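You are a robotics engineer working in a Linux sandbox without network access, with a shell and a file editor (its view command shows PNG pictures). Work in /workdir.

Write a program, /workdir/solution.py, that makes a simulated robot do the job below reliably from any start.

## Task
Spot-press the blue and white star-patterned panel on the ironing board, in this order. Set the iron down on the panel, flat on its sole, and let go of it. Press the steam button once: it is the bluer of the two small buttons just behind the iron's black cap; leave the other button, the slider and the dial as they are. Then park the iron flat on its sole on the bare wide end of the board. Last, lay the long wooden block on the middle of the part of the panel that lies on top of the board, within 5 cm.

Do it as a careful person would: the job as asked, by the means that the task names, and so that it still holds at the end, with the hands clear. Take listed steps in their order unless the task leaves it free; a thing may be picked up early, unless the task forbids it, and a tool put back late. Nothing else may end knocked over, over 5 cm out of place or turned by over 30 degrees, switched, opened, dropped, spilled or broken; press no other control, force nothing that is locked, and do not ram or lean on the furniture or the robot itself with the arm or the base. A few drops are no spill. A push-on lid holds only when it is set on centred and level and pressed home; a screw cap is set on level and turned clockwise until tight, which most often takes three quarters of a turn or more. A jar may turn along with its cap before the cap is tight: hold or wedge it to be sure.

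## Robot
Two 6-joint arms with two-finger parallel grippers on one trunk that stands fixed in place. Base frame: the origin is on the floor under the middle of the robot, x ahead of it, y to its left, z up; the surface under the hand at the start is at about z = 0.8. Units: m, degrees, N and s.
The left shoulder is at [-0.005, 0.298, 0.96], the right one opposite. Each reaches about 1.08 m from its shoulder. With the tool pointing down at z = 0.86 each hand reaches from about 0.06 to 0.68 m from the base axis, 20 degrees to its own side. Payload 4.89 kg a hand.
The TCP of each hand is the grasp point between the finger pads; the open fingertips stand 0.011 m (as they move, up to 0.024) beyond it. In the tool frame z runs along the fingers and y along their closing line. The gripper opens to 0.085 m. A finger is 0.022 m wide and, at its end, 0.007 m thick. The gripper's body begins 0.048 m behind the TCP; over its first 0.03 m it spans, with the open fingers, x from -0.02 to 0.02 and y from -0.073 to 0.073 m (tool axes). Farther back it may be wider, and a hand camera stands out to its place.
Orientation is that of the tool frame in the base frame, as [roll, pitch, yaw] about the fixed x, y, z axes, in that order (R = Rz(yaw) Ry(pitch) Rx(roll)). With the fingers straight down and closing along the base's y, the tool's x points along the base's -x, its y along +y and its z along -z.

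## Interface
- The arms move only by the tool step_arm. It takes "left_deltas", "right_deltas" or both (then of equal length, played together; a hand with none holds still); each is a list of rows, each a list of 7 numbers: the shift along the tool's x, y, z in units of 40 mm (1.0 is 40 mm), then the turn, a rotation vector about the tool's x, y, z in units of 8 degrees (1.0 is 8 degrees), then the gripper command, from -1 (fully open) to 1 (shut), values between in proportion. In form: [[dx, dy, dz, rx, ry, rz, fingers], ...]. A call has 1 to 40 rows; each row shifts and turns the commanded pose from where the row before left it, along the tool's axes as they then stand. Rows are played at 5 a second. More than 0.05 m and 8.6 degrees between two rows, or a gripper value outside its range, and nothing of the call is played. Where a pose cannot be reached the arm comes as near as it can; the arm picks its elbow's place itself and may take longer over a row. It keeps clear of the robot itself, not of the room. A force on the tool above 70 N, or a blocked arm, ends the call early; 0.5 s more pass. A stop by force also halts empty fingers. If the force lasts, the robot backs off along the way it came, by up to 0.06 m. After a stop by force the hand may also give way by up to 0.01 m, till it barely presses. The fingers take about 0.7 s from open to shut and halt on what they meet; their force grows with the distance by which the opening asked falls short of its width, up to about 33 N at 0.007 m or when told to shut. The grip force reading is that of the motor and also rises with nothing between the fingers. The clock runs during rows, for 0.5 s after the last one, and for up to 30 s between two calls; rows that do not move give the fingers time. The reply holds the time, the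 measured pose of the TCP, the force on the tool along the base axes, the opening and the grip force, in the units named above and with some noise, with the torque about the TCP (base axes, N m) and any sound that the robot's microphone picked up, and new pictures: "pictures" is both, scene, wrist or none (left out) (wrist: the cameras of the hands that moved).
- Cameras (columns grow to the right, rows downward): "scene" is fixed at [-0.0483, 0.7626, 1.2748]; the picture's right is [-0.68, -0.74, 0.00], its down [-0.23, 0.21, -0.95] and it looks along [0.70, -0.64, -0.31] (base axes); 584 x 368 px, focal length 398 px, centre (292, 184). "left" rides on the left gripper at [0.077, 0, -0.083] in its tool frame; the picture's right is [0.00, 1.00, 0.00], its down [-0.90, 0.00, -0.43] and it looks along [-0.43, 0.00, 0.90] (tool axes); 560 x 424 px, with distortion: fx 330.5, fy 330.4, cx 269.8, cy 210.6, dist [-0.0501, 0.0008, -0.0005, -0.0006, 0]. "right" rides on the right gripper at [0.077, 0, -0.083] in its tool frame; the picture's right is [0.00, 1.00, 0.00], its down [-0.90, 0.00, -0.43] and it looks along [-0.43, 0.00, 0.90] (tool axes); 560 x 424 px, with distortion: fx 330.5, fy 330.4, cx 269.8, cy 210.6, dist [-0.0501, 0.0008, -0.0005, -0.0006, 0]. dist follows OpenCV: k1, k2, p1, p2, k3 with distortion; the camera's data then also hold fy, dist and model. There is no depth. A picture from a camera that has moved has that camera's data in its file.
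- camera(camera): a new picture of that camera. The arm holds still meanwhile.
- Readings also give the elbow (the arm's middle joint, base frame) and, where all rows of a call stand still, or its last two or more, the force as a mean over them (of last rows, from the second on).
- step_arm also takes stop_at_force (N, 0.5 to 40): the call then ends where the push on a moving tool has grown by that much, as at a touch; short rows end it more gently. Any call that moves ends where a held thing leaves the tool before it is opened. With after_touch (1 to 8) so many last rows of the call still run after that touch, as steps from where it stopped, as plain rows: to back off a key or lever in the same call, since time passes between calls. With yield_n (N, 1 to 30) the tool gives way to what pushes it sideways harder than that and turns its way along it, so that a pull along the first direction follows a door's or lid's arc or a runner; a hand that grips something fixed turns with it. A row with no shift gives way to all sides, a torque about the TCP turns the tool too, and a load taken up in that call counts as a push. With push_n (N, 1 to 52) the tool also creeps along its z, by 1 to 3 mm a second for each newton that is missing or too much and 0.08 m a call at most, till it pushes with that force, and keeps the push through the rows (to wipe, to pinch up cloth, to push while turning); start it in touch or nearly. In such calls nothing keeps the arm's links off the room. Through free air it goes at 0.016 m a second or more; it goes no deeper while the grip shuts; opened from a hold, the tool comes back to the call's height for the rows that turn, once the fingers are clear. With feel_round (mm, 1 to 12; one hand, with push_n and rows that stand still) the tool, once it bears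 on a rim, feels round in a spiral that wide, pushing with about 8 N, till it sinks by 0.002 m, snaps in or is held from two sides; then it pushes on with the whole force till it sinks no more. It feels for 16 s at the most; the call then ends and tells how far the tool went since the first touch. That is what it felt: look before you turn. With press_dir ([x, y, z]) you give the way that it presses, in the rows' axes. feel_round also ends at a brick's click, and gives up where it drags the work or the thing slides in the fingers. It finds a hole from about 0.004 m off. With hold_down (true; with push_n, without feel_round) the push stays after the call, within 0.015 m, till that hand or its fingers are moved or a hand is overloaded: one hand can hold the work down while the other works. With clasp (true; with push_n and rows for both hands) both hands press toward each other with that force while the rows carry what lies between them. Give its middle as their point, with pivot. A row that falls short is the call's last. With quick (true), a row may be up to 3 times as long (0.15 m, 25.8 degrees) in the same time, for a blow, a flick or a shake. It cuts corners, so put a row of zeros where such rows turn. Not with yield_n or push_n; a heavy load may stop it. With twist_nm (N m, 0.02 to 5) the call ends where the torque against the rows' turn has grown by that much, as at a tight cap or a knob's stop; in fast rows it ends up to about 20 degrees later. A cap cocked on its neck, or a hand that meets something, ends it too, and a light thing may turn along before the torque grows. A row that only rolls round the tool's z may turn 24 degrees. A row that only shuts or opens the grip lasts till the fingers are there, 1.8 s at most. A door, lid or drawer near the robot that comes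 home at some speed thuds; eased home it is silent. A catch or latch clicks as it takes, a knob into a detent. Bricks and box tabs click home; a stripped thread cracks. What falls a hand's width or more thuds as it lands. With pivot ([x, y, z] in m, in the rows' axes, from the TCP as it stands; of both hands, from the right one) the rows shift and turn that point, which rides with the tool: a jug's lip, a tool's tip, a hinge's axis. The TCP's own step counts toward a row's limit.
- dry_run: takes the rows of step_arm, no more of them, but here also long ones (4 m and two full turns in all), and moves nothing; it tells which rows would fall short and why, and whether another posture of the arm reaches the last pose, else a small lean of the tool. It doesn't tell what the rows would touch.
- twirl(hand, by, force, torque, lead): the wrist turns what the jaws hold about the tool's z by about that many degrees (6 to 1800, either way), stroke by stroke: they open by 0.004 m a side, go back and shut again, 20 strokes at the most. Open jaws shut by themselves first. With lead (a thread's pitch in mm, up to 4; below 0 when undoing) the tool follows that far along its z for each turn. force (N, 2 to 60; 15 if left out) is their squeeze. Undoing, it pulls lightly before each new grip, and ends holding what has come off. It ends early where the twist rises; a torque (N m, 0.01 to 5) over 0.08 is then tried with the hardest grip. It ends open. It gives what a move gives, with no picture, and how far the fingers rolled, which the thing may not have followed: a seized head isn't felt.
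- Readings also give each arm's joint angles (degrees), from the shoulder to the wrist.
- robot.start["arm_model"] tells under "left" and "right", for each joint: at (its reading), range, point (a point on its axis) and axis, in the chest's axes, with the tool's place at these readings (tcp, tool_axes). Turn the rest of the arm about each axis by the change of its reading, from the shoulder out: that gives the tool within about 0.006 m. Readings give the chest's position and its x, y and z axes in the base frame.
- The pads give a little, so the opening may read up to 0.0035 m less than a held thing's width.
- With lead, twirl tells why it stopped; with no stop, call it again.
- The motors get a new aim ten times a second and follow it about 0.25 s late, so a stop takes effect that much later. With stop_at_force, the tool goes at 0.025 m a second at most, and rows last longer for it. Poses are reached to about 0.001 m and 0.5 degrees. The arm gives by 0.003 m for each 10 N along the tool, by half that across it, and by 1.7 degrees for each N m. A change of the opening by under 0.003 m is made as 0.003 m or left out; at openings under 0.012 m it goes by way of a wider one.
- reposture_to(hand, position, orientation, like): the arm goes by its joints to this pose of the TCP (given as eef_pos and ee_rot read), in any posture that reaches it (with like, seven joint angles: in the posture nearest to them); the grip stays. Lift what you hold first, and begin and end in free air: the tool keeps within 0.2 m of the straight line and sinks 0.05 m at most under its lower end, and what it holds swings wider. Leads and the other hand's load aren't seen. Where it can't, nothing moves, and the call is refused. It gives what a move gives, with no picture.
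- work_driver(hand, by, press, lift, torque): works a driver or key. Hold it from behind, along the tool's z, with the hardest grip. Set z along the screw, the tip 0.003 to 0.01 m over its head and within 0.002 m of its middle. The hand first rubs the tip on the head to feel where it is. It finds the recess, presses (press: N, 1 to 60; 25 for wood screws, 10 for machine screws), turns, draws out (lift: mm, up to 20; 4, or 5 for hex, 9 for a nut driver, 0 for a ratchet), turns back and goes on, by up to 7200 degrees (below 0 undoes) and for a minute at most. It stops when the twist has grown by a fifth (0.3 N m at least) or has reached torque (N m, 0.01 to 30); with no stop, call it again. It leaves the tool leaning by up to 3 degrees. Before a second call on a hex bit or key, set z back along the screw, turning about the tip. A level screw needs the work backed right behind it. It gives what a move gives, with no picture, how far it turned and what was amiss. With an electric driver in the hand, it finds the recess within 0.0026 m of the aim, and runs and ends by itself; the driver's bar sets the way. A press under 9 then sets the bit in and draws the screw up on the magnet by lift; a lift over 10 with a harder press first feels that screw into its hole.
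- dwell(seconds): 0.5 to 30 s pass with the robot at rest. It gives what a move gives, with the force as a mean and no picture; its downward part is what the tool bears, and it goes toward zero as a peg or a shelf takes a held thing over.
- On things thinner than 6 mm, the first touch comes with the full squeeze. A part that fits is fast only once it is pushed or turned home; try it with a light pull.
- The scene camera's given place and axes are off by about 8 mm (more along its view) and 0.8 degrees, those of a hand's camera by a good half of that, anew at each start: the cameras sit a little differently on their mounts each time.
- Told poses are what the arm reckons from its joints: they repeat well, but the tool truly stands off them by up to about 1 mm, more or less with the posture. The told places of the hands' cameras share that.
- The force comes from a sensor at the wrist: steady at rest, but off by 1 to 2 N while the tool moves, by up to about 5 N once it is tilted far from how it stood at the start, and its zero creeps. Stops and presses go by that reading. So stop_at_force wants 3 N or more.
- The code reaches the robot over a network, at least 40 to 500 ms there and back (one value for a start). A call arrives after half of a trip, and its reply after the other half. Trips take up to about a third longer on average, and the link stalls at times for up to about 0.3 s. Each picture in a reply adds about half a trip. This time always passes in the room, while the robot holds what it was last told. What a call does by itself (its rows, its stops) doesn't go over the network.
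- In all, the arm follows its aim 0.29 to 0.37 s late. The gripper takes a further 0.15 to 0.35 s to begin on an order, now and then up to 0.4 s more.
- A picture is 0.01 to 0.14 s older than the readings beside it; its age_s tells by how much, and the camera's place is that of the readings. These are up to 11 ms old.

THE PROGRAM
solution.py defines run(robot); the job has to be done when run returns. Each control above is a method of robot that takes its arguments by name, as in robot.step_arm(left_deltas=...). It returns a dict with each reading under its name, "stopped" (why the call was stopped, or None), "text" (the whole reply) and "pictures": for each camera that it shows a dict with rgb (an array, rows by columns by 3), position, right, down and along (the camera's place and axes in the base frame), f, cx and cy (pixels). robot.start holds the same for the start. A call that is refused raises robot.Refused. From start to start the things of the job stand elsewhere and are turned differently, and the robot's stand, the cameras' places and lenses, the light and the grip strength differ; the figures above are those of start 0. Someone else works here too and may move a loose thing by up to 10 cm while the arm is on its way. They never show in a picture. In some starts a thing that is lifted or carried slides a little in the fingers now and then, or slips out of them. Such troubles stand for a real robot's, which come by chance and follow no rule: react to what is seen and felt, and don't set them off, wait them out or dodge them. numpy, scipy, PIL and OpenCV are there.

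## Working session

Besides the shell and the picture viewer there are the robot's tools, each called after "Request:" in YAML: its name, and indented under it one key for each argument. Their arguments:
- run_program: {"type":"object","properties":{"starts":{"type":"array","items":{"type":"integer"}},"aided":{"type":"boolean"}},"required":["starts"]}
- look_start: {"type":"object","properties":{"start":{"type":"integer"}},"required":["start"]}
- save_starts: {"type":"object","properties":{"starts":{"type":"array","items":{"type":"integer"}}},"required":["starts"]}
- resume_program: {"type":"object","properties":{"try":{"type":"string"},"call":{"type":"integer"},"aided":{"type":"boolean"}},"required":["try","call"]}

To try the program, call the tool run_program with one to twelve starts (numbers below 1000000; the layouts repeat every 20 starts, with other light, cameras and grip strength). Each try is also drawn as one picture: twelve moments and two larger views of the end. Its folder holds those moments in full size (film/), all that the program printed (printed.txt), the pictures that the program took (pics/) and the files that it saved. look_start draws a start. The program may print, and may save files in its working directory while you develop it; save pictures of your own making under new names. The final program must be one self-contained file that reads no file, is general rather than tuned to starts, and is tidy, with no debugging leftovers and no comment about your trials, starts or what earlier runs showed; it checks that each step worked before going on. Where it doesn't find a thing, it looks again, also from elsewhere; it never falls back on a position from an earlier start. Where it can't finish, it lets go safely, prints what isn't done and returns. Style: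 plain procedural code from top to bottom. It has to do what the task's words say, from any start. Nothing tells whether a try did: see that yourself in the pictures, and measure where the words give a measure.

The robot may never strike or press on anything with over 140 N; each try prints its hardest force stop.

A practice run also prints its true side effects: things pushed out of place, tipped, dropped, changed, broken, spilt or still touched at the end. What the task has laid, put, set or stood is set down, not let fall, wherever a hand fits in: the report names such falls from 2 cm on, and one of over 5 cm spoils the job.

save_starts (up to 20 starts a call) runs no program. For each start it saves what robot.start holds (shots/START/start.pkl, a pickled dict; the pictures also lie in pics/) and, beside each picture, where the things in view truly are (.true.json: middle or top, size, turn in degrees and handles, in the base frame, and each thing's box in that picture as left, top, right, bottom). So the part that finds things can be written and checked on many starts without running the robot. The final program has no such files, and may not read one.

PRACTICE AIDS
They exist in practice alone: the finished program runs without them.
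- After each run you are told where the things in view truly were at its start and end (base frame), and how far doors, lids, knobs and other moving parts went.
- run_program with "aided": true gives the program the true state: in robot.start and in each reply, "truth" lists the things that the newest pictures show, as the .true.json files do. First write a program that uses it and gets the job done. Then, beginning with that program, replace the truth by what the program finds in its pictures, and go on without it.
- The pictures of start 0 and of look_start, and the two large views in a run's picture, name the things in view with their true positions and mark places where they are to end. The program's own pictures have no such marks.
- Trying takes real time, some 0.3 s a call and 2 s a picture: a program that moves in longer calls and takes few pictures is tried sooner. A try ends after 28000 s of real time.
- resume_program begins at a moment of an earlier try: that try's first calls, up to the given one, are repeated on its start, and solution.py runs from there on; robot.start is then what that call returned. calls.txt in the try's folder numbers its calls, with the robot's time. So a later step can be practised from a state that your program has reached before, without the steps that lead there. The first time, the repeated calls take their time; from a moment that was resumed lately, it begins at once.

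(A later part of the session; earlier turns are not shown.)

View /workdir/dev/right_0.png

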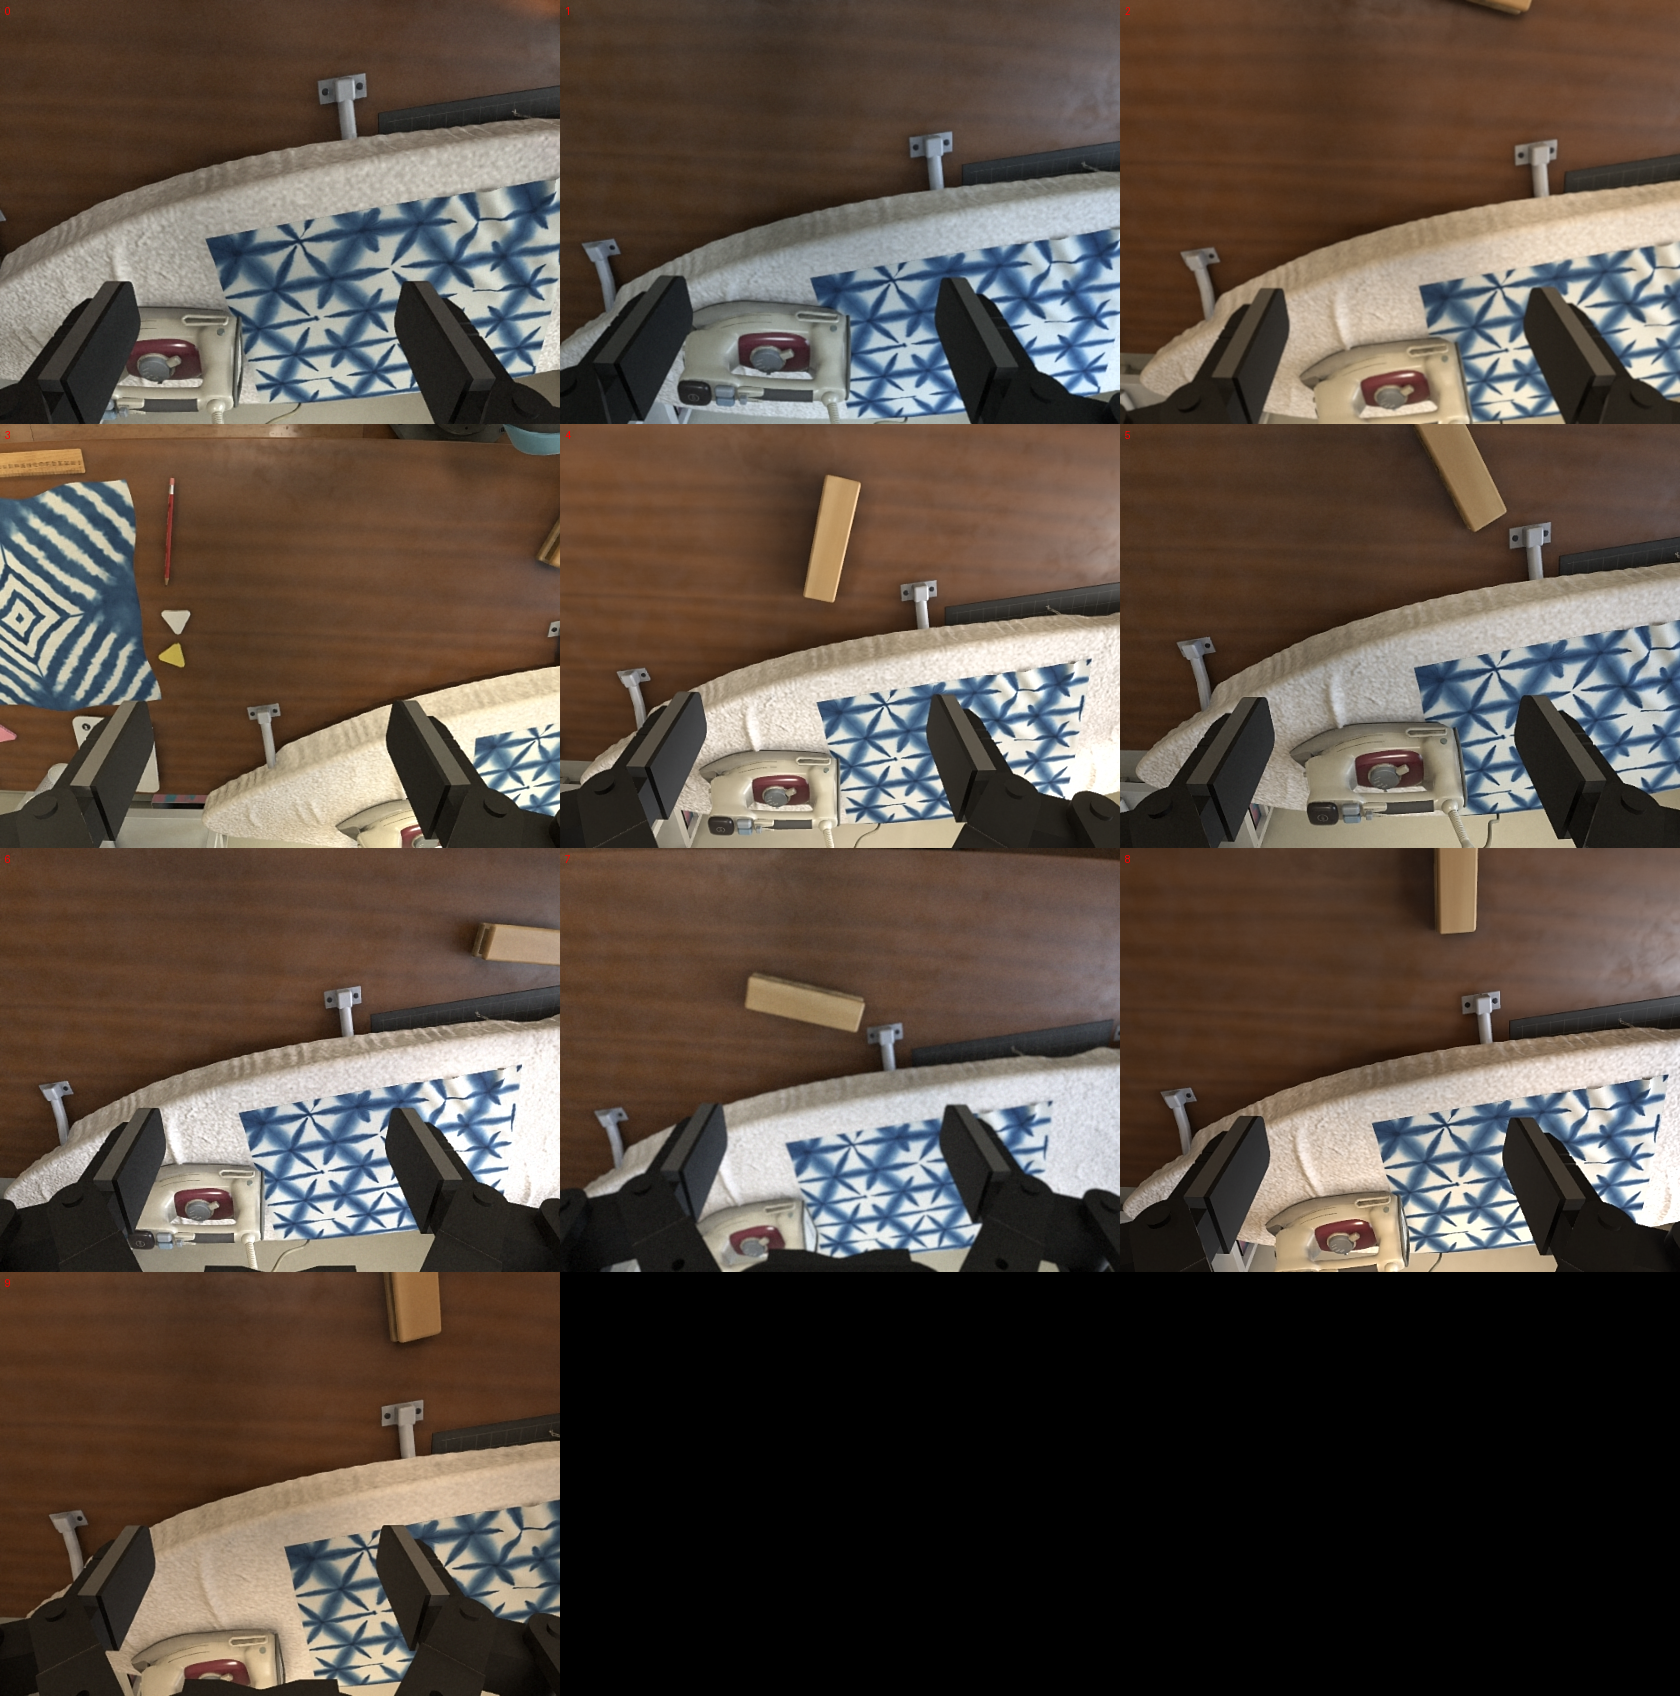

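View /workdir/dev/left_0.png

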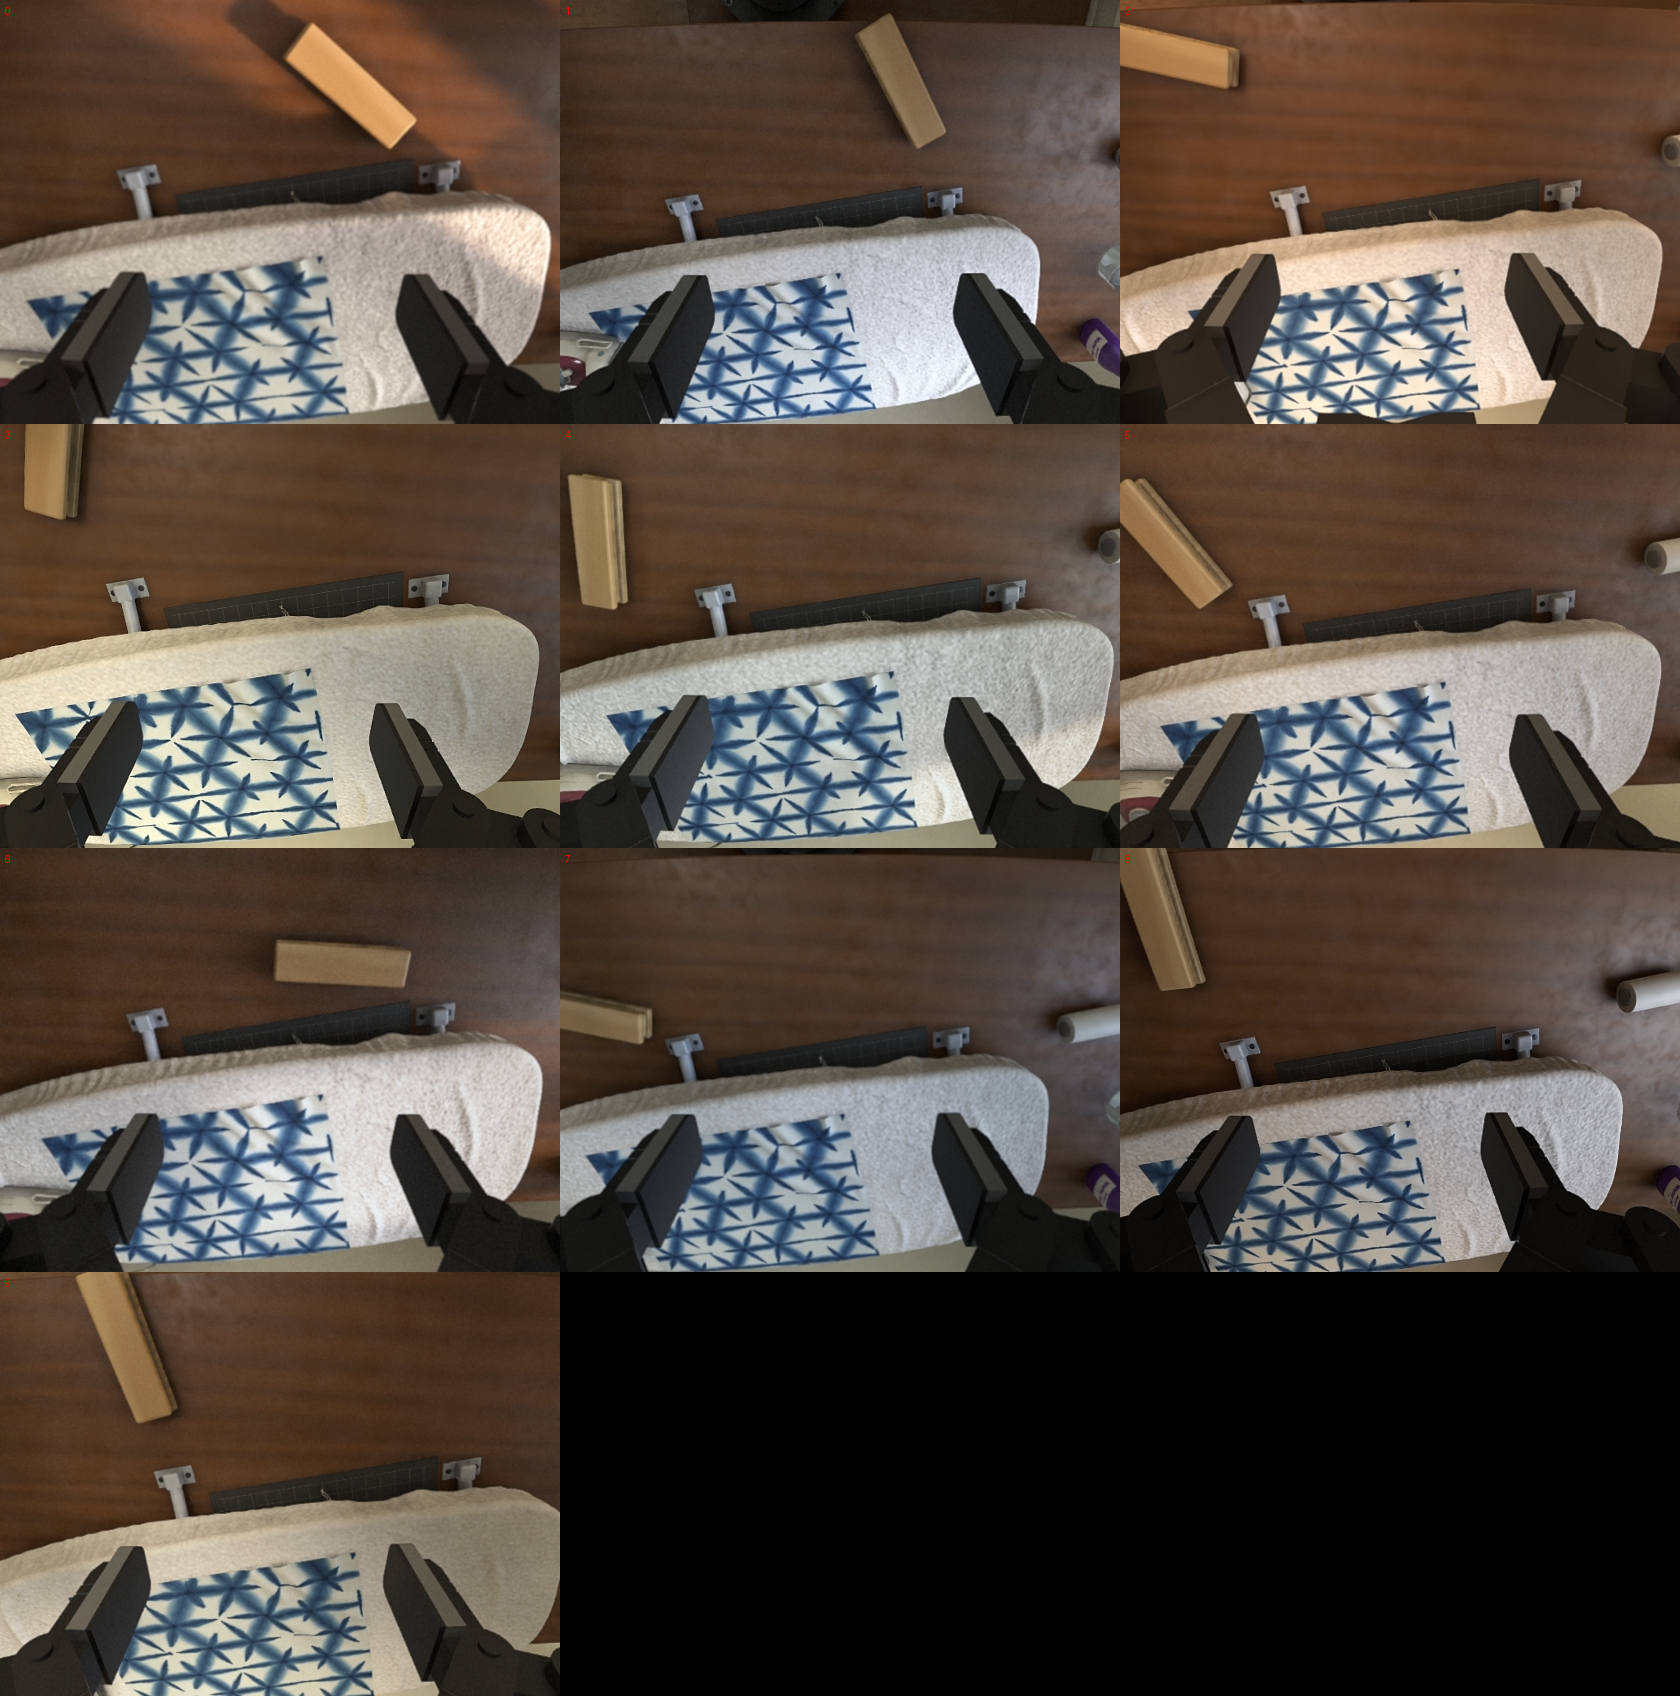

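```bash
mkdir -p /workdir/dev && cd /workdir/dev && cat > lib0.py <<'EOF'
import pickle
import numpy as np
from scipy.spatial.transform import Rotation as Rot

LOG = []
S = {}
GRIP = {"left": -1.0, "right": -1.0}

def keep(r, tag=""):
    S.update({k: v for k, v in r.items() if k != "pictures"})
    LOG.append((tag, r))
    return r

def save():
    pickle.dump(LOG, open("log.pkl", "wb"))

def pose(hand):
    return np.array(S[hand + "_eef_pos"], float), Rot.from_euler("xyz", S[hand + "_ee_rot"], degrees=True).as_matrix()

def down(yaw, lean=0.0, lean_dir=0.0):
    """tool x heading yaw (deg); z leaning by lean toward heading lean_dir"""
    a = np.radians(yaw)
    x = np.array([np.cos(a), np.sin(a), 0]); z = np.array([0, 0, -1.0])
    R = np.column_stack([x, np.cross(z, x), z])
    d = np.radians(lean_dir)
    ax = np.array([np.sin(d), -np.cos(d), 0])
    return Rot.from_rotvec(ax * np.radians(lean)).as_matrix() @ R

def rows_to(p0, R0, p1, R1, grip, step=0.04, turn=8.0):
    rv = Rot.from_matrix(R0.T @ R1).as_rotvec()
    n = int(max(1, np.ceil(np.linalg.norm(p1 - p0) / step), np.ceil(np.degrees(np.linalg.norm(rv)) / turn)))
    rows = []
    for i in range(n):
        Ri = R0 @ Rot.from_rotvec(rv * i / n).as_matrix()
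        d = Ri.T @ (p1 - p0) / n
        rows.append([*(d / 0.04), *(np.degrees(rv) / n / 8), grip])
    return [[float(v) for v in r] for r in rows]

def move(robot, hand, p, R=None, grip=None, step=0.04, turn=8.0, still=0, pictures="none", tag="", **kw):
    p0, R0 = pose(hand)
    if grip is not None: GRIP[hand] = grip
    if R is None: R = R0
    rows = rows_to(p0, R0, np.array(p, float), R, GRIP[hand], step, turn) + [[0,0,0,0,0,0,GRIP[hand]]] * still
    while rows:
        r = keep(robot.step_arm(**{hand + "_deltas": rows[:40]}, pictures=pictures if len(rows) <= 40 else "none", **kw), tag)
        rows = rows[40:]
        if r["stopped"]: break
    q, Q = pose(hand)
    print(tag, hand, "t", S["clock"], "err", np.round((q - p) * 1000, 1), "rot", round(np.degrees(Rot.from_matrix(R.T @ Q).magnitude()), 2),
          "F", S[hand + "_force"], "T", S[hand + "_ft_torque"], "open", S[hand + "_opening"], S[hand+"_finger_force"], "stop", r["stopped"])
    return r

def truth(r, name):
    t = r["truth"]
    if isinstance(t, dict):
        t = t.get("things", t)
    for x in t:
        if x["name"] == name: return x

def Rz(d):
    return Rot.from_euler("z", d, degrees=True).as_matrix()
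EOF
cat > e1.py <<'EOF'

def run(robot):
    keep(robot.start, "start")
    print(robot.start["truth"])
    it = truth(robot.start, "steam iron")
    c = np.array(it["centre"]); c[2] = 0; yaw = it["yaw"]
    W = lambda *v: c + Rz(yaw) @ np.array(v)
    try:
        r = move(robot, "right", W(-0.02, -0.05, 1.20), down(yaw, 20, 0), pictures="wrist", tag="a", still=2)
        print(r["text"])
        move(robot, "right", W(0.0, -0.02, 1.13), down(yaw, 8, 0), pictures="wrist", tag="b", still=2)
        move(robot, "right", W(-0.01, 0, 1.08), down(yaw), pictures="wrist", tag="c", still=2)
        move(robot, "right", W(0.05, 0, 1.08), down(yaw), pictures="wrist", tag="d", still=2)
        move(robot, "right", W(0.022, 0.01, 1.08), down(yaw), grip=1, pictures="wrist", tag="e", still=5)
        move(robot, "right", W(0.022, 0.01, 1.065), down(yaw), grip=1, pictures="both", tag="f", still=2)
        move(robot, "right", W(0.022, -0.05, 1.13), down(yaw), grip=-1, tag="g", still=2)
        move(robot, "right", W(0.0, -0.06, 1.10), down(yaw - 90, 15, yaw + 90), pictures="wrist", tag="h", still=2)
        move(robot, "right", W(0.0, -0.12, 1.02), down(yaw - 90, 50, yaw + 90), pictures="wrist", tag="i", still=2)
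        move(robot, "right", W(0.0, -0.12, 0.98), down(yaw - 90, 60, yaw + 90), pictures="both", tag="j", still=2)
        r = keep(robot.camera(camera="right"), "cam")
        print(r["text"], r.keys())
        r = robot.dry_run(right_deltas=[[0,0,10,0,0,0,-1]])
        print(r)
    finally:
        save()
EOF
cat lib0.py e1.py > ../solution.py
```

```text
(no output)
```

Request:
run_program:
  starts: [17]
  aided: true

```text
start 17: the program ran to its end; ended at 21 s after 12 calls; force stops 0; side effects: none; picture: runs/002_start17/film.png
truly, at the start (base frame, m): steam iron middle [0.804, -0.406, 0.993], turned -89.0 degrees; ironing board top [0.785, 0.03, 0.9], turned -81.0 degrees; steam burst button middle [0.814, -0.428, 1.026], slid to -0.0 (shut 0.0, open 0.005); ironing board wide end top [0.7, 0.44, 0.9], turned -81.0 degrees; wooden clapper middle [0.333, 0.159, 0.822], turned 147.0 degrees; steam slider middle [0.804, -0.402, 1.03], slid to 0.012 (shut 0.0, open 0.012); spray button middle [0.795, -0.428, 1.026], slid to -0.0 (shut 0.0, open 0.005); heat dial middle [0.802, -0.378, 0.965], turned to 0.0 degrees (shut 0.0, open 120.0); iron filler cap middle [0.805, -0.469, 1.027], turned -89.0 degrees
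truly, at the end (base frame, m): steam iron middle [0.804, -0.406, 0.993], turned -89.0 degrees; ironing board top [0.785, 0.03, 0.9], turned -81.0 degrees; steam burst button middle [0.814, -0.428, 1.026], slid to -0.0 (shut 0.0, open 0.005); ironing board wide end top [0.7, 0.44, 0.9], turned -81.0 degrees; wooden clapper middle [0.333, 0.159, 0.822], turned 147.0 degrees; spray button middle [0.795, -0.428, 1.026], slid to -0.0 (shut 0.0, open 0.005); heat dial middle [0.802, -0.378, 0.965], turned to 0.0 degrees (shut 0.0, open 120.0); steam slider middle [0.804, -0.402, 1.03], slid to 0.012 (shut 0.0, open 0.012); iron filler cap middle [0.805, -0.469, 1.027], turned -89.0 degrees
truly, parts that move: steam burst button slides from 0 (shut) to 5 (open) mm: -0 at the start, -0 to -0 on the way, -0 at the end; steam slider slides from 0 (shut) to 12 (open) mm: 12 at the start, 12 to 12 on the way, 12 at the end; spray button slides from 0 (shut) to 5 (open) mm: -0 at the start, -0 to -0 on the way, -0 at the end; heat dial turns from 0 (shut) to 120 (open) degrees: 0 at the start, 0 to 0 on the way, 0 at the end
 0.0851 0.2 stop None
c right t 6.8 err [-0.   0.1  0.1] rot 0.37 F [-0.3, -0.7, 0.2] T [0.09, -0.03, 0.02] open 0.0851 0.0 stop None
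d right t 8.4 err [-0.5 -0.   0.4] rot 0.24 F [-0.4, 0.6, -0.5] T [-0.09, -0.04, 0.0] open 0.0851 0.0 stop None
e right t 10.4 err [0.3 0.6 0.4] rot 0.25 F [-0.5, -0.2, -0.4] T [0.01, -0.1, 0.02] open 0.0 32.3 stop None
f right t 11.8 err [-0.2 -0.4 -0.5] rot 0.41 F [0.3, 0.3, 0.1] T [-0.05, 0.05, 0.01] open 0.0 32.9 stop None
g right t 13.7 err [-0.1  0.6  0.3] rot 0.46 F [0.6, 0.5, -0.1] T [-0.07, 0.06, 0.0] open 0.0851 0.1 stop None
h right t 17.3 err [-0.7 -0.3 -0.1] rot 0.32 F [-1.0, -0.8, 0.5] T [0.12, -0.11, 0.04] open 0.0851 0.0 stop None
i right t 19.5 err [-0.2 -0.1 -0.5] rot 0.14 F [-0.5, -1.5, 1.4] T [0.13, 0.12, 0.13] open 0.0851 0.0 stop None
j right t 21.1 err [0.6 0.1 0.4] rot 0.22 F [-1.1, -1.3, 1.9] T [0.08, 0.17, 0.12] open 0.0851 0.1 stop None
taken dict_keys(['stopped', 'text', 'taken', 'truth', 'pictures'])
{'stopped': None, 'text': 'every row is in reach', 'every row is in reach': '', 'truth': [{'name': 'steam iron', 'centre': [0.804, -0.406, 0.993], 'size': [0.291, 0.123, 0.187], 'yaw': -89.0, 'tilt': 0, 'foot_top_z': [0.9, 1.087], 'handles': [[0.804, -0.363, 1.011]]}, {'name': 'ironing board', 'top': [0.785, 0.03, 0.9], 'size': [0.54, 0.4], 'yaw': -81.0}, {'name': 'steam burst button', 'centre': [0.814, -0.428, 1.026], 'handles': [[0.814, -0.428, 1.032]], 'moves': 'slides', 'axis': [0.0, 0.0, -1.0], 'now': -0.0, 'shut_open': [0.0, 0.005]}, {'name': 'ironing board wide end', 'top': [0.7, 0.44, 0.9], 'size': [0.25, 0.34], 'yaw': -81.0}, {'name': 'wooden clapper', 'centre': [0.333, 0.159, 0.822], 'size': [0.2, 0.056, 0.044], 'yaw': 147.0, 'tilt': 0, 'foot_top_z': [0.8, 0.844]}, {'name': 'spray button', 'centre': [0.795, -0.428, 1.026], 'handles': [[0.795, -0.428, 1.032]], 'moves': 'slides', 'axis': [0.0, 0.0, -1.0], 'now': -0.0, 'shut_open': [0.0, 0.005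]}, {'name': 'heat dial', 'centre': [0.802, -0.378, 0.965], 'handles': [[0.786, -0.352, 0.965]], 'moves': 'turns', 'axis': [0.0, 0.0, 1.0], 'pivot': [0.804, -0.381, 0.96], 'now': 0.0, 'shut_open': [0.0, 120.0]}, {'name': 'steam slider', 'centre': [0.804, -0.402, 1.03], 'handles': [[0.804, -0.402, 1.032]], 'moves': 'slides', 'axis': [0.01, -1.0, 0.0], 'now': 0.012, 'shut_open': [0.0, 0.012]}, {'name': 'iron filler cap', 'centre': [0.805, -0.469, 1.027], 'size': [0.043, 0.042, 0.009], 'yaw': -89.0, 'tilt': 0, 'foot_top_z': [1.023, 1.032]}], 'pictures': {}}
```

```bash
cd /workdir/runs/002_start17; ls . pics film; cat printed.txt | cut -c1-400; cat calls.txt | cut -c1-200; cd /workdir/dev; cat > view.py <<'EOF'
import pickle, sys, numpy as np
from PIL import Image, ImageDraw
def montage(ims, out, cols=3, scale=1.0):
    ims=[(t,Image.fromarray(i) if isinstance(i,np.ndarray) else i) for t,i in ims]
    ims=[(t,i.resize((int(i.width*scale),int(i.height*scale)),Image.LANCZOS)) for t,i in ims]
    w=max(i.width for t,i in ims);h=max(i.height for t,i in ims)
    M=Image.new('RGB',(w*min(cols,len(ims)),h*((len(ims)+cols-1)//cols)))
    for k,(t,i) in enumerate(ims):
        i=i.convert('RGB'); ImageDraw.Draw(i).text((4,4),str(t),fill=(255,0,0)); M.paste(i,((k%cols)*w,(k//cols)*h))
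    M.save(out)
if __name__=='__main__':
    L=pickle.load(open(sys.argv[1]+'/log.pkl','rb'))
    tags=sys.argv[2].split(',') if len(sys.argv)>2 and sys.argv[2]!='all' else None
    ims=[(t+':'+c,p['rgb']) for t,r in L for c,p in r.get('pictures',{}).items() if tags is None or t in tags or t+':'+c in tags]
    montage(ims,'/workdir/dev/m.png',int(sys.argv[3]) if len(sys.argv)>3 else 3,float(sys.argv[4]) if len(sys.argv)>4 else 1)
EOF
python3 view.py ../runs/002_start17 a,b,c,d,e,f:right,h,i,j:right
```

```text
.:
calls.txt
film
film.png
log.pkl
pics
printed.txt
solution.py

film:
00_0s.png
01_5s.png
02_5s.png
03_10s.png
04_10s.png
05_12s.png
06_12s.png
07_17s.png
08_17s.png
09_21s.png
10_21s.png
11_21s.png

pics:
000_left.json
000_left.png
000_right.json
000_right.png
000_scene.json
000_scene.png
001_right.json
001_right.png
002_right.json
002_right.png
004_right.json
004_right.png
005_right.json
005_right.png
006_right.json
006_right.png
008_right.json
008_right.png
008_scene.json
008_scene.png
010_right.json
010_right.png
012_right.json
012_right.png
013_right.json
013_right.png
013_scene.json
013_scene.png
014_right.json
014_right.png
[{'name': 'steam iron', 'centre': [0.804, -0.406, 0.993], 'size': [0.291, 0.123, 0.187], 'yaw': -89.0, 'tilt': 0, 'foot_top_z': [0.9, 1.087], 'handles': [[0.804, -0.363, 1.011]]}, {'name': 'ironing board', 'top': [0.785, 0.03, 0.9], 'size': [0.54, 0.4], 'yaw': -81.0}, {'name': 'steam burst button', 'centre': [0.814, -0.428, 1.026], 'handles': [[0.814, -0.428, 1.032]], 'moves': 'slides', 'axis': [0
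a right t 3.5 err [-0.2 -0.3 -0.6] rot 0.17 F [-1.0, -1.0, 0.2] T [0.12, -0.1, 0.05] open 0.0851 0.0 stop None
clock: 3.5
left_eef_pos: [0.3595, 0.1456, 1.2961]
left_ee_rot: [179.9, 0.1, 179.9]
left_force: [0.1, 0.5, -0.3]
left_mean force: [-0.08, 0.54, -0.09]
left_ft_torque: [-0.07, -0.02, 0.03]
left_opening: 0.0851
left_finger_force: 0.0
left_joint angles: [23.3, -10.1, 0.0, 76.1, 66.0, 90.1, 23.2]
left_elbow: [-0.011, 0.443, 1.3781]
right_eef_pos: [0.7535, -0.3872, 1.1994]
right_ee_rot: [-160.0, -0.4, -88.9]
right_force: [-1.0, -1.0, 0.2]
right_mean force: [-0.74, -0.85, 0.5]
right_ft_torque: [0.12, -0.1, 0.05]
right_opening: 0.0851
right_finger_force: 0.0
right_joint angles: [-9.6, 15.1, 0.0, 71.5, 106.4, 86.7, -100.2]
right_elbow: [0.171, -0.432, 1.3699]
right joints allow a turn about the tool's z of: [270.0, -70.0]
chest position: [-0.0, -0.0001, 0.96]
chest axes: [[1.0, 0.0, 0.0], [0.0, 1.0, 0.0], [0.0, 0.0, 1.0]]
b right t 5.2 err [ 0.1  0.3 -0.6] rot 0.23 F [-0.3, 0.4, 0.3] T [-0.05, -0.02, 0.0] open 0.0851 0.2 stop None
c right t 6.8 err [-0.   0.1  0.1] rot 0.37 F [-0.3, -0.7, 0.2] T [0.09, -0.03, 0.02] open 0.0851 0.0 stop None
d right t 8.4 err [-0.5 -0.   0.4] rot 0.24 F [-0.4, 0.6, -0.5] T [-0.09, -0.04, 0.0] open 0.0851 0.0 stop None
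e right t 10.4 err [0.3 0.6 0.4] rot 0.25 F [-0.5, -0.2, -0.4] T [0.01, -0.1, 0.02] open 0.0 32.3 stop None
f right t 11.8 err [-0.2 -0.4 -0.5] rot 0.41 F [0.3, 0.3, 0.1] T [-0.05, 0.05, 0.01] open 0.0 32.9 stop None
g right t 13.7 err [-0.1  0.6  0.3] rot 0.46 F [0.6, 0.5, -0.1] T [-0.07, 0.06, 0.0] open 0.0851 0.1 stop None
h right t 17.3 err [-0.7 -0.3 -0.1] rot 0.32 F [-1.0, -0.8, 0.5] T [0.12, -0.11, 0.04] open 0.0851 0.0 stop None
i right t 19.5 err [-0.2 -0.1 -0.5] rot 0.14 F [-0.5, -1.5, 1.4] T [0.13, 0.12, 0.13] open 0.0851 0.0 stop None
j right t 21.1 err [0.6 0.1 0.4] rot 0.22 F [-1.1, -1.3, 1.9] T [0.08, 0.17, 0.12] open 0.0851 0.1 stop None
taken dict_keys(['stopped', 'text', 'taken', 'truth', 'pictures'])
{'stopped': None, 'text': 'every row is in reach', 'every row is in reach': '', 'truth': [{'name': 'steam iron', 'centre': [0.804, -0.406, 0.993], 'size': [0.291, 0.123, 0.187], 'yaw': -89.0, 'tilt': 0, 'foot_top_z': [0.9, 1.087], 'handles': [[0.804, -0.363, 1.011]]}, {'name': 'ironing board', 'top': [0.785, 0.03, 0.9], 'size': [0.54, 0.4], 'yaw': -81.0}, {'name': 'steam burst button', 'centre': [
1 3.5 s step_arm
2 5.2 s step_arm
3 6.8 s step_arm
4 8.4 s step_arm
5 10.4 s step_arm
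6 11.8 s step_arm
7 13.7 s step_arm
8 17.3 s step_arm
9 19.5 s step_arm
10 21.1 s step_arm
11 21.3 s camera
12 21.4 s dry_run
```

View /workdir/dev/m.png

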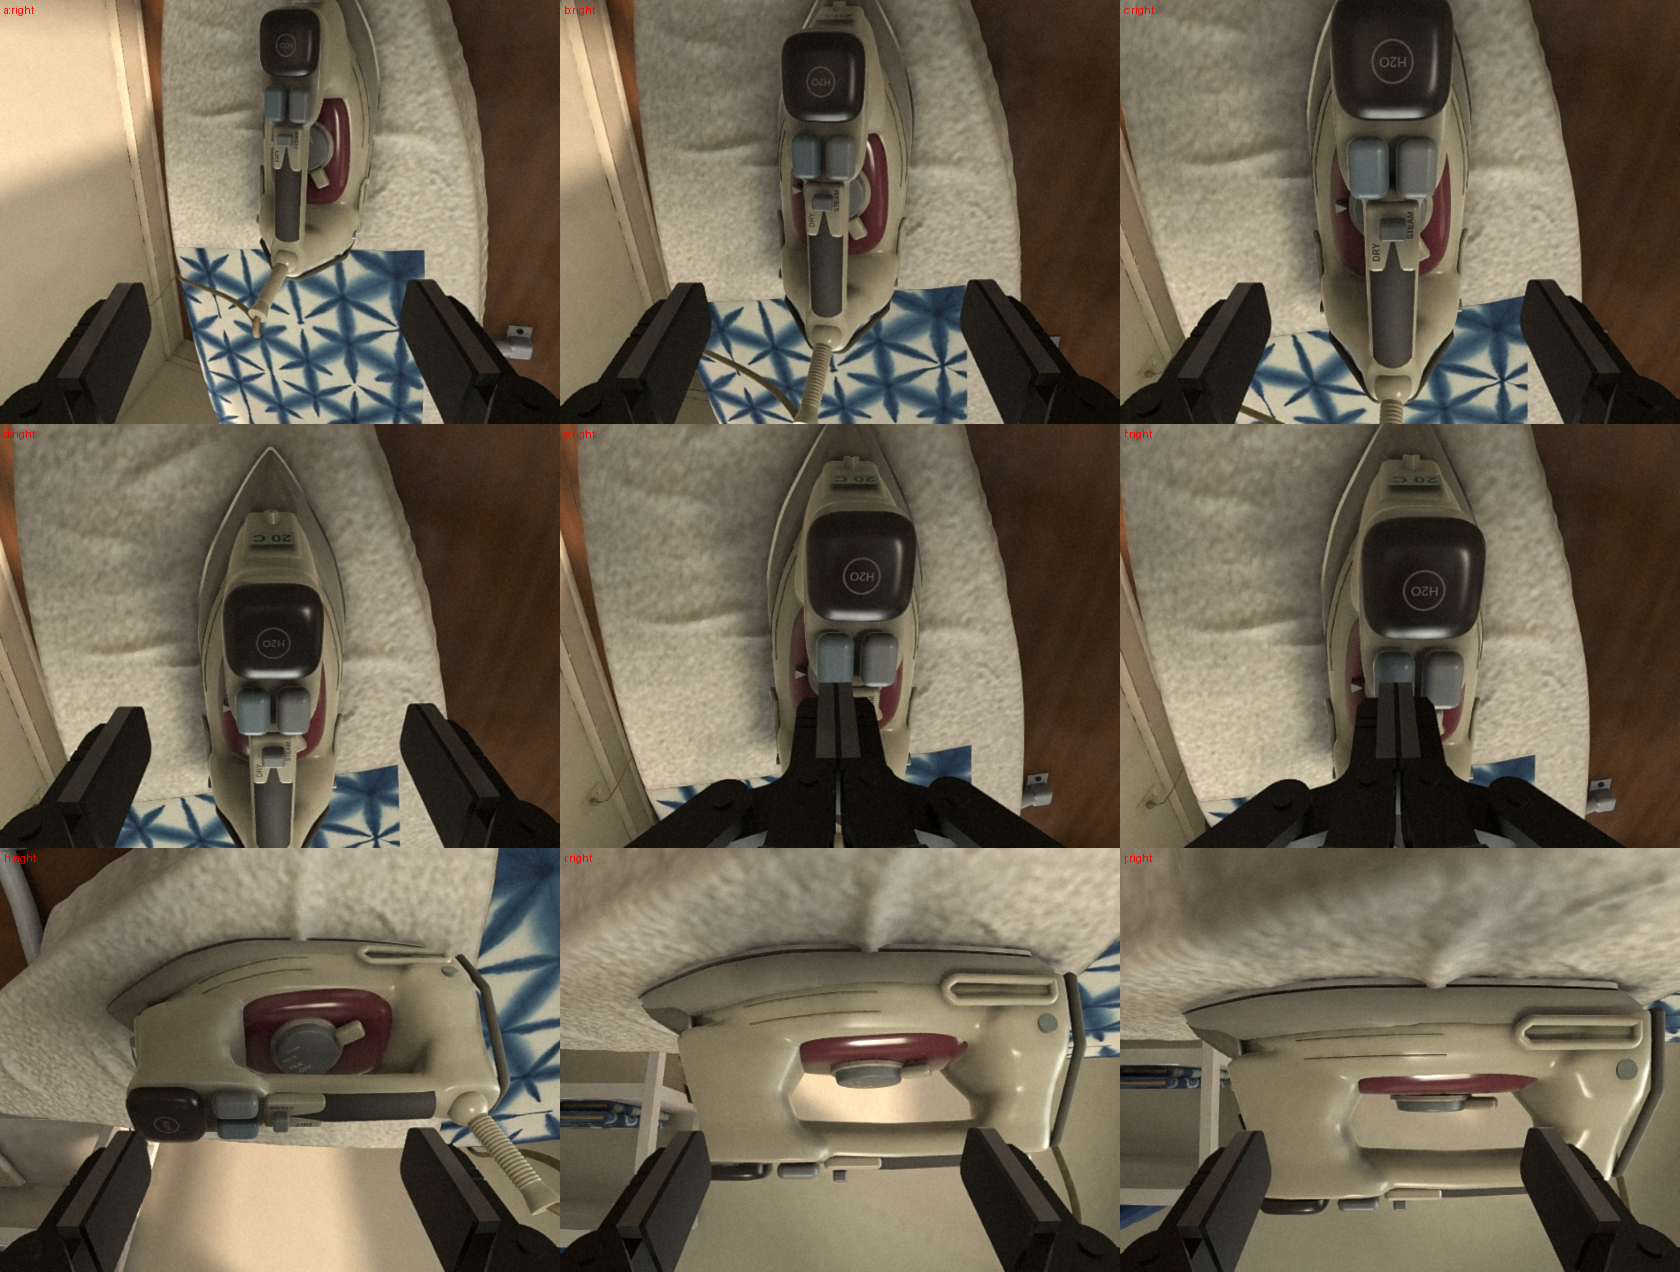

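```bash
cd /workdir/dev; cat > geo.py <<'EOF'
import numpy as np, cv2
from scipy.spatial.transform import Rotation as Rot
def Rz(d): return Rot.from_euler("z", d, degrees=True).as_matrix()
def project(p, X):
    X=np.asarray(X,float)-p['position']
    z=X@p['along']; x=X@p['right']/z; y=X@p['down']/z
    k1,k2,p1,p2,k3=p.get('dist',[0]*5)
    r=x*x+y*y; s=1+r*(k1+r*(k2+r*k3))
    xd=x*s+2*p1*x*y+p2*(r+2*x*x); yd=y*s+p1*(r+2*y*y)+2*p2*x*y
    return np.stack([p['f']*xd+p['cx'],p.get('fy',p['f'])*yd+p['cy']],-1)
def warp(p,X):
    uv=project(p,X).astype(np.float32)
    return cv2.remap(p['rgb'],uv[...,0],uv[...,1],cv2.INTER_CUBIC)
def grid(im,x0,y0,res,step=0.01):
    im=im.copy()
    for k in range(-100,100):
        u=int(round((k*step-x0)/res)); v=int(round((y0-k*step)/res))
        col=(255,255,0) if k%5==0 else (0,255,255)
        if 0<=u<im.shape[1]:
            im[::6,u]=col
            if k%2==0: cv2.putText(im,str(round(k*step*1000)),(u+2,10),0,0.35,(255,0,0))
        if 0<=v<im.shape[0]:
            im[v,::6]=col
            if k%2==0: cv2.putText(im,str(round(k*step*1000)),(2,v-2),0,0.35,(255,0,0))
    return im
EOF
python3 -c "
import pickle, numpy as np
from geo import *
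from view import montage
L=dict(pickle.load(open('../runs/002_start17/log.pkl','rb')))
c=np.array([0.804,-0.406,0]);R=Rz(-89.3)
res=0.00025
ims=[]
for t in ['b','c','d']:
    x,y=np.meshgrid(np.arange(-0.16,0.16,res),np.arange(0.035,-0.035,-res))
    X=np.stack([x,y,0*x+1.030],-1)@R.T+c
    ims.append((t,grid(warp(L[t]['pictures']['right'],X),-0.16,0.035,res)))
montage(ims,'m.png',1)
x,z=np.meshgrid(np.arange(-0.16,0.16,res),np.arange(1.1,0.89,-res))
X=np.stack([x,0*x-0.005,z],-1)@R.T+c
montage([('j',grid(warp(L['j']['pictures']['right'],X),-0.16,1.1-0.9,res))],'m2.png',1)
for t in 'abcj':
    r=L[t];p=r['pictures']['right'];Rt=Rot.from_euler('xyz',r['right_ee_rot'],degrees=True).as_matrix()
    print(Rt.T@(p['position']-r['right_eef_pos']),Rt.T@p['along'],Rt.T@p['right'],p['age_s'])
import glob
for s in range(20):
    r=pickle.load(open(f'../shots/{s}/start.pkl','rb'))
    for h in ['left','right']:
        p=r['pictures'][h];Rt=Rot.from_euler('xyz',r[h+'_ee_rot'],degrees=True).as_matrix()
        print(s,h,np.round(Rt.T@(p['position']-r[h+'_eef_pos']),4),np.round(Rt.T@p['along'],3),np.round(Rt.T@p['right'],3),p['f'],p['cx'],p['cy'],p['dist'][0]) if s<6 else 0
"

```

```text
[ 0.07710298  0.00061361 -0.08361617] [-0.43076312 -0.0010058   0.90248383] [-9.28264846e-04  1.00005333e+00  7.06067582e-04] 0.097
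[ 0.07691869  0.0005866  -0.08340223] [-4.30363249e-01 -2.19688871e-04  9.02609642e-01] [-5.50118548e-04  9.99996153e-01 -2.94288673e-05] 0.099
[ 0.07676131  0.0005096  -0.08323257] [-4.30036405e-01  2.46878712e-04  9.02865599e-01] [ 2.82518514e-05  1.00001309e+00 -2.64028910e-04] 0.102
[ 0.07668814 -0.00010692 -0.08361422] [-4.30070226e-01  4.15241871e-04  9.02784098e-01] [-7.75320947e-04  1.00000453e+00 -7.98226517e-04] 0.098
0 left [ 0.077   0.0002 -0.0826] [-0.429 -0.     0.903] [-0.001  1.    -0.   ] 330.5 269.8 210.6 -0.0501
0 right [ 0.0775 -0.0005 -0.0833] [-0.43   0.001  0.903] [-0.001  1.    -0.001] 330.5 269.8 210.6 -0.0501
1 left [ 0.0766 -0.0001 -0.0823] [-0.431 -0.     0.903] [0.001 1.    0.001] 330.5 269.8 210.6 -0.0501
1 right [ 0.0765  0.0004 -0.0835] [-0.43   0.     0.903] [0.001 1.    0.   ] 330.5 269.8 210.6 -0.0501
2 left [ 0.077  -0.0006 -0.0821] [-0.429 -0.001  0.904] [-0.     1.     0.001] 330.5 269.8 210.6 -0.0501
2 right [ 0.0763 -0.001  -0.0833] [-0.429 -0.001  0.903] [-0.     1.     0.001] 330.5 269.8 210.6 -0.0501
3 left [ 0.0768 -0.0003 -0.0824] [-0.431  0.002  0.902] [-0.     1.    -0.002] 330.5 269.8 210.6 -0.0501
3 right [ 0.0761 -0.0001 -0.0833] [-0.432  0.002  0.902] [-0.     1.    -0.002] 330.5 269.8 210.6 -0.0501
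4 left [ 0.0767 -0.0001 -0.0822] [-0.429  0.     0.903] [-0.  1. -0.] 330.5 269.8 210.6 -0.0501
4 right [ 0.0765  0.0004 -0.0835] [-0.428  0.     0.904] [-0.001  1.    -0.001] 330.5 269.8 210.6 -0.0501
5 left [ 0.0769  0.0004 -0.0821] [-0.43  -0.     0.903] [-0.001  1.    -0.   ] 330.5 269.8 210.6 -0.0501
5 right [ 0.0772  0.0003 -0.0835] [-0.43  -0.     0.903] [-0.001  1.    -0.   ] 330.5 269.8 210.6 -0.0501
```

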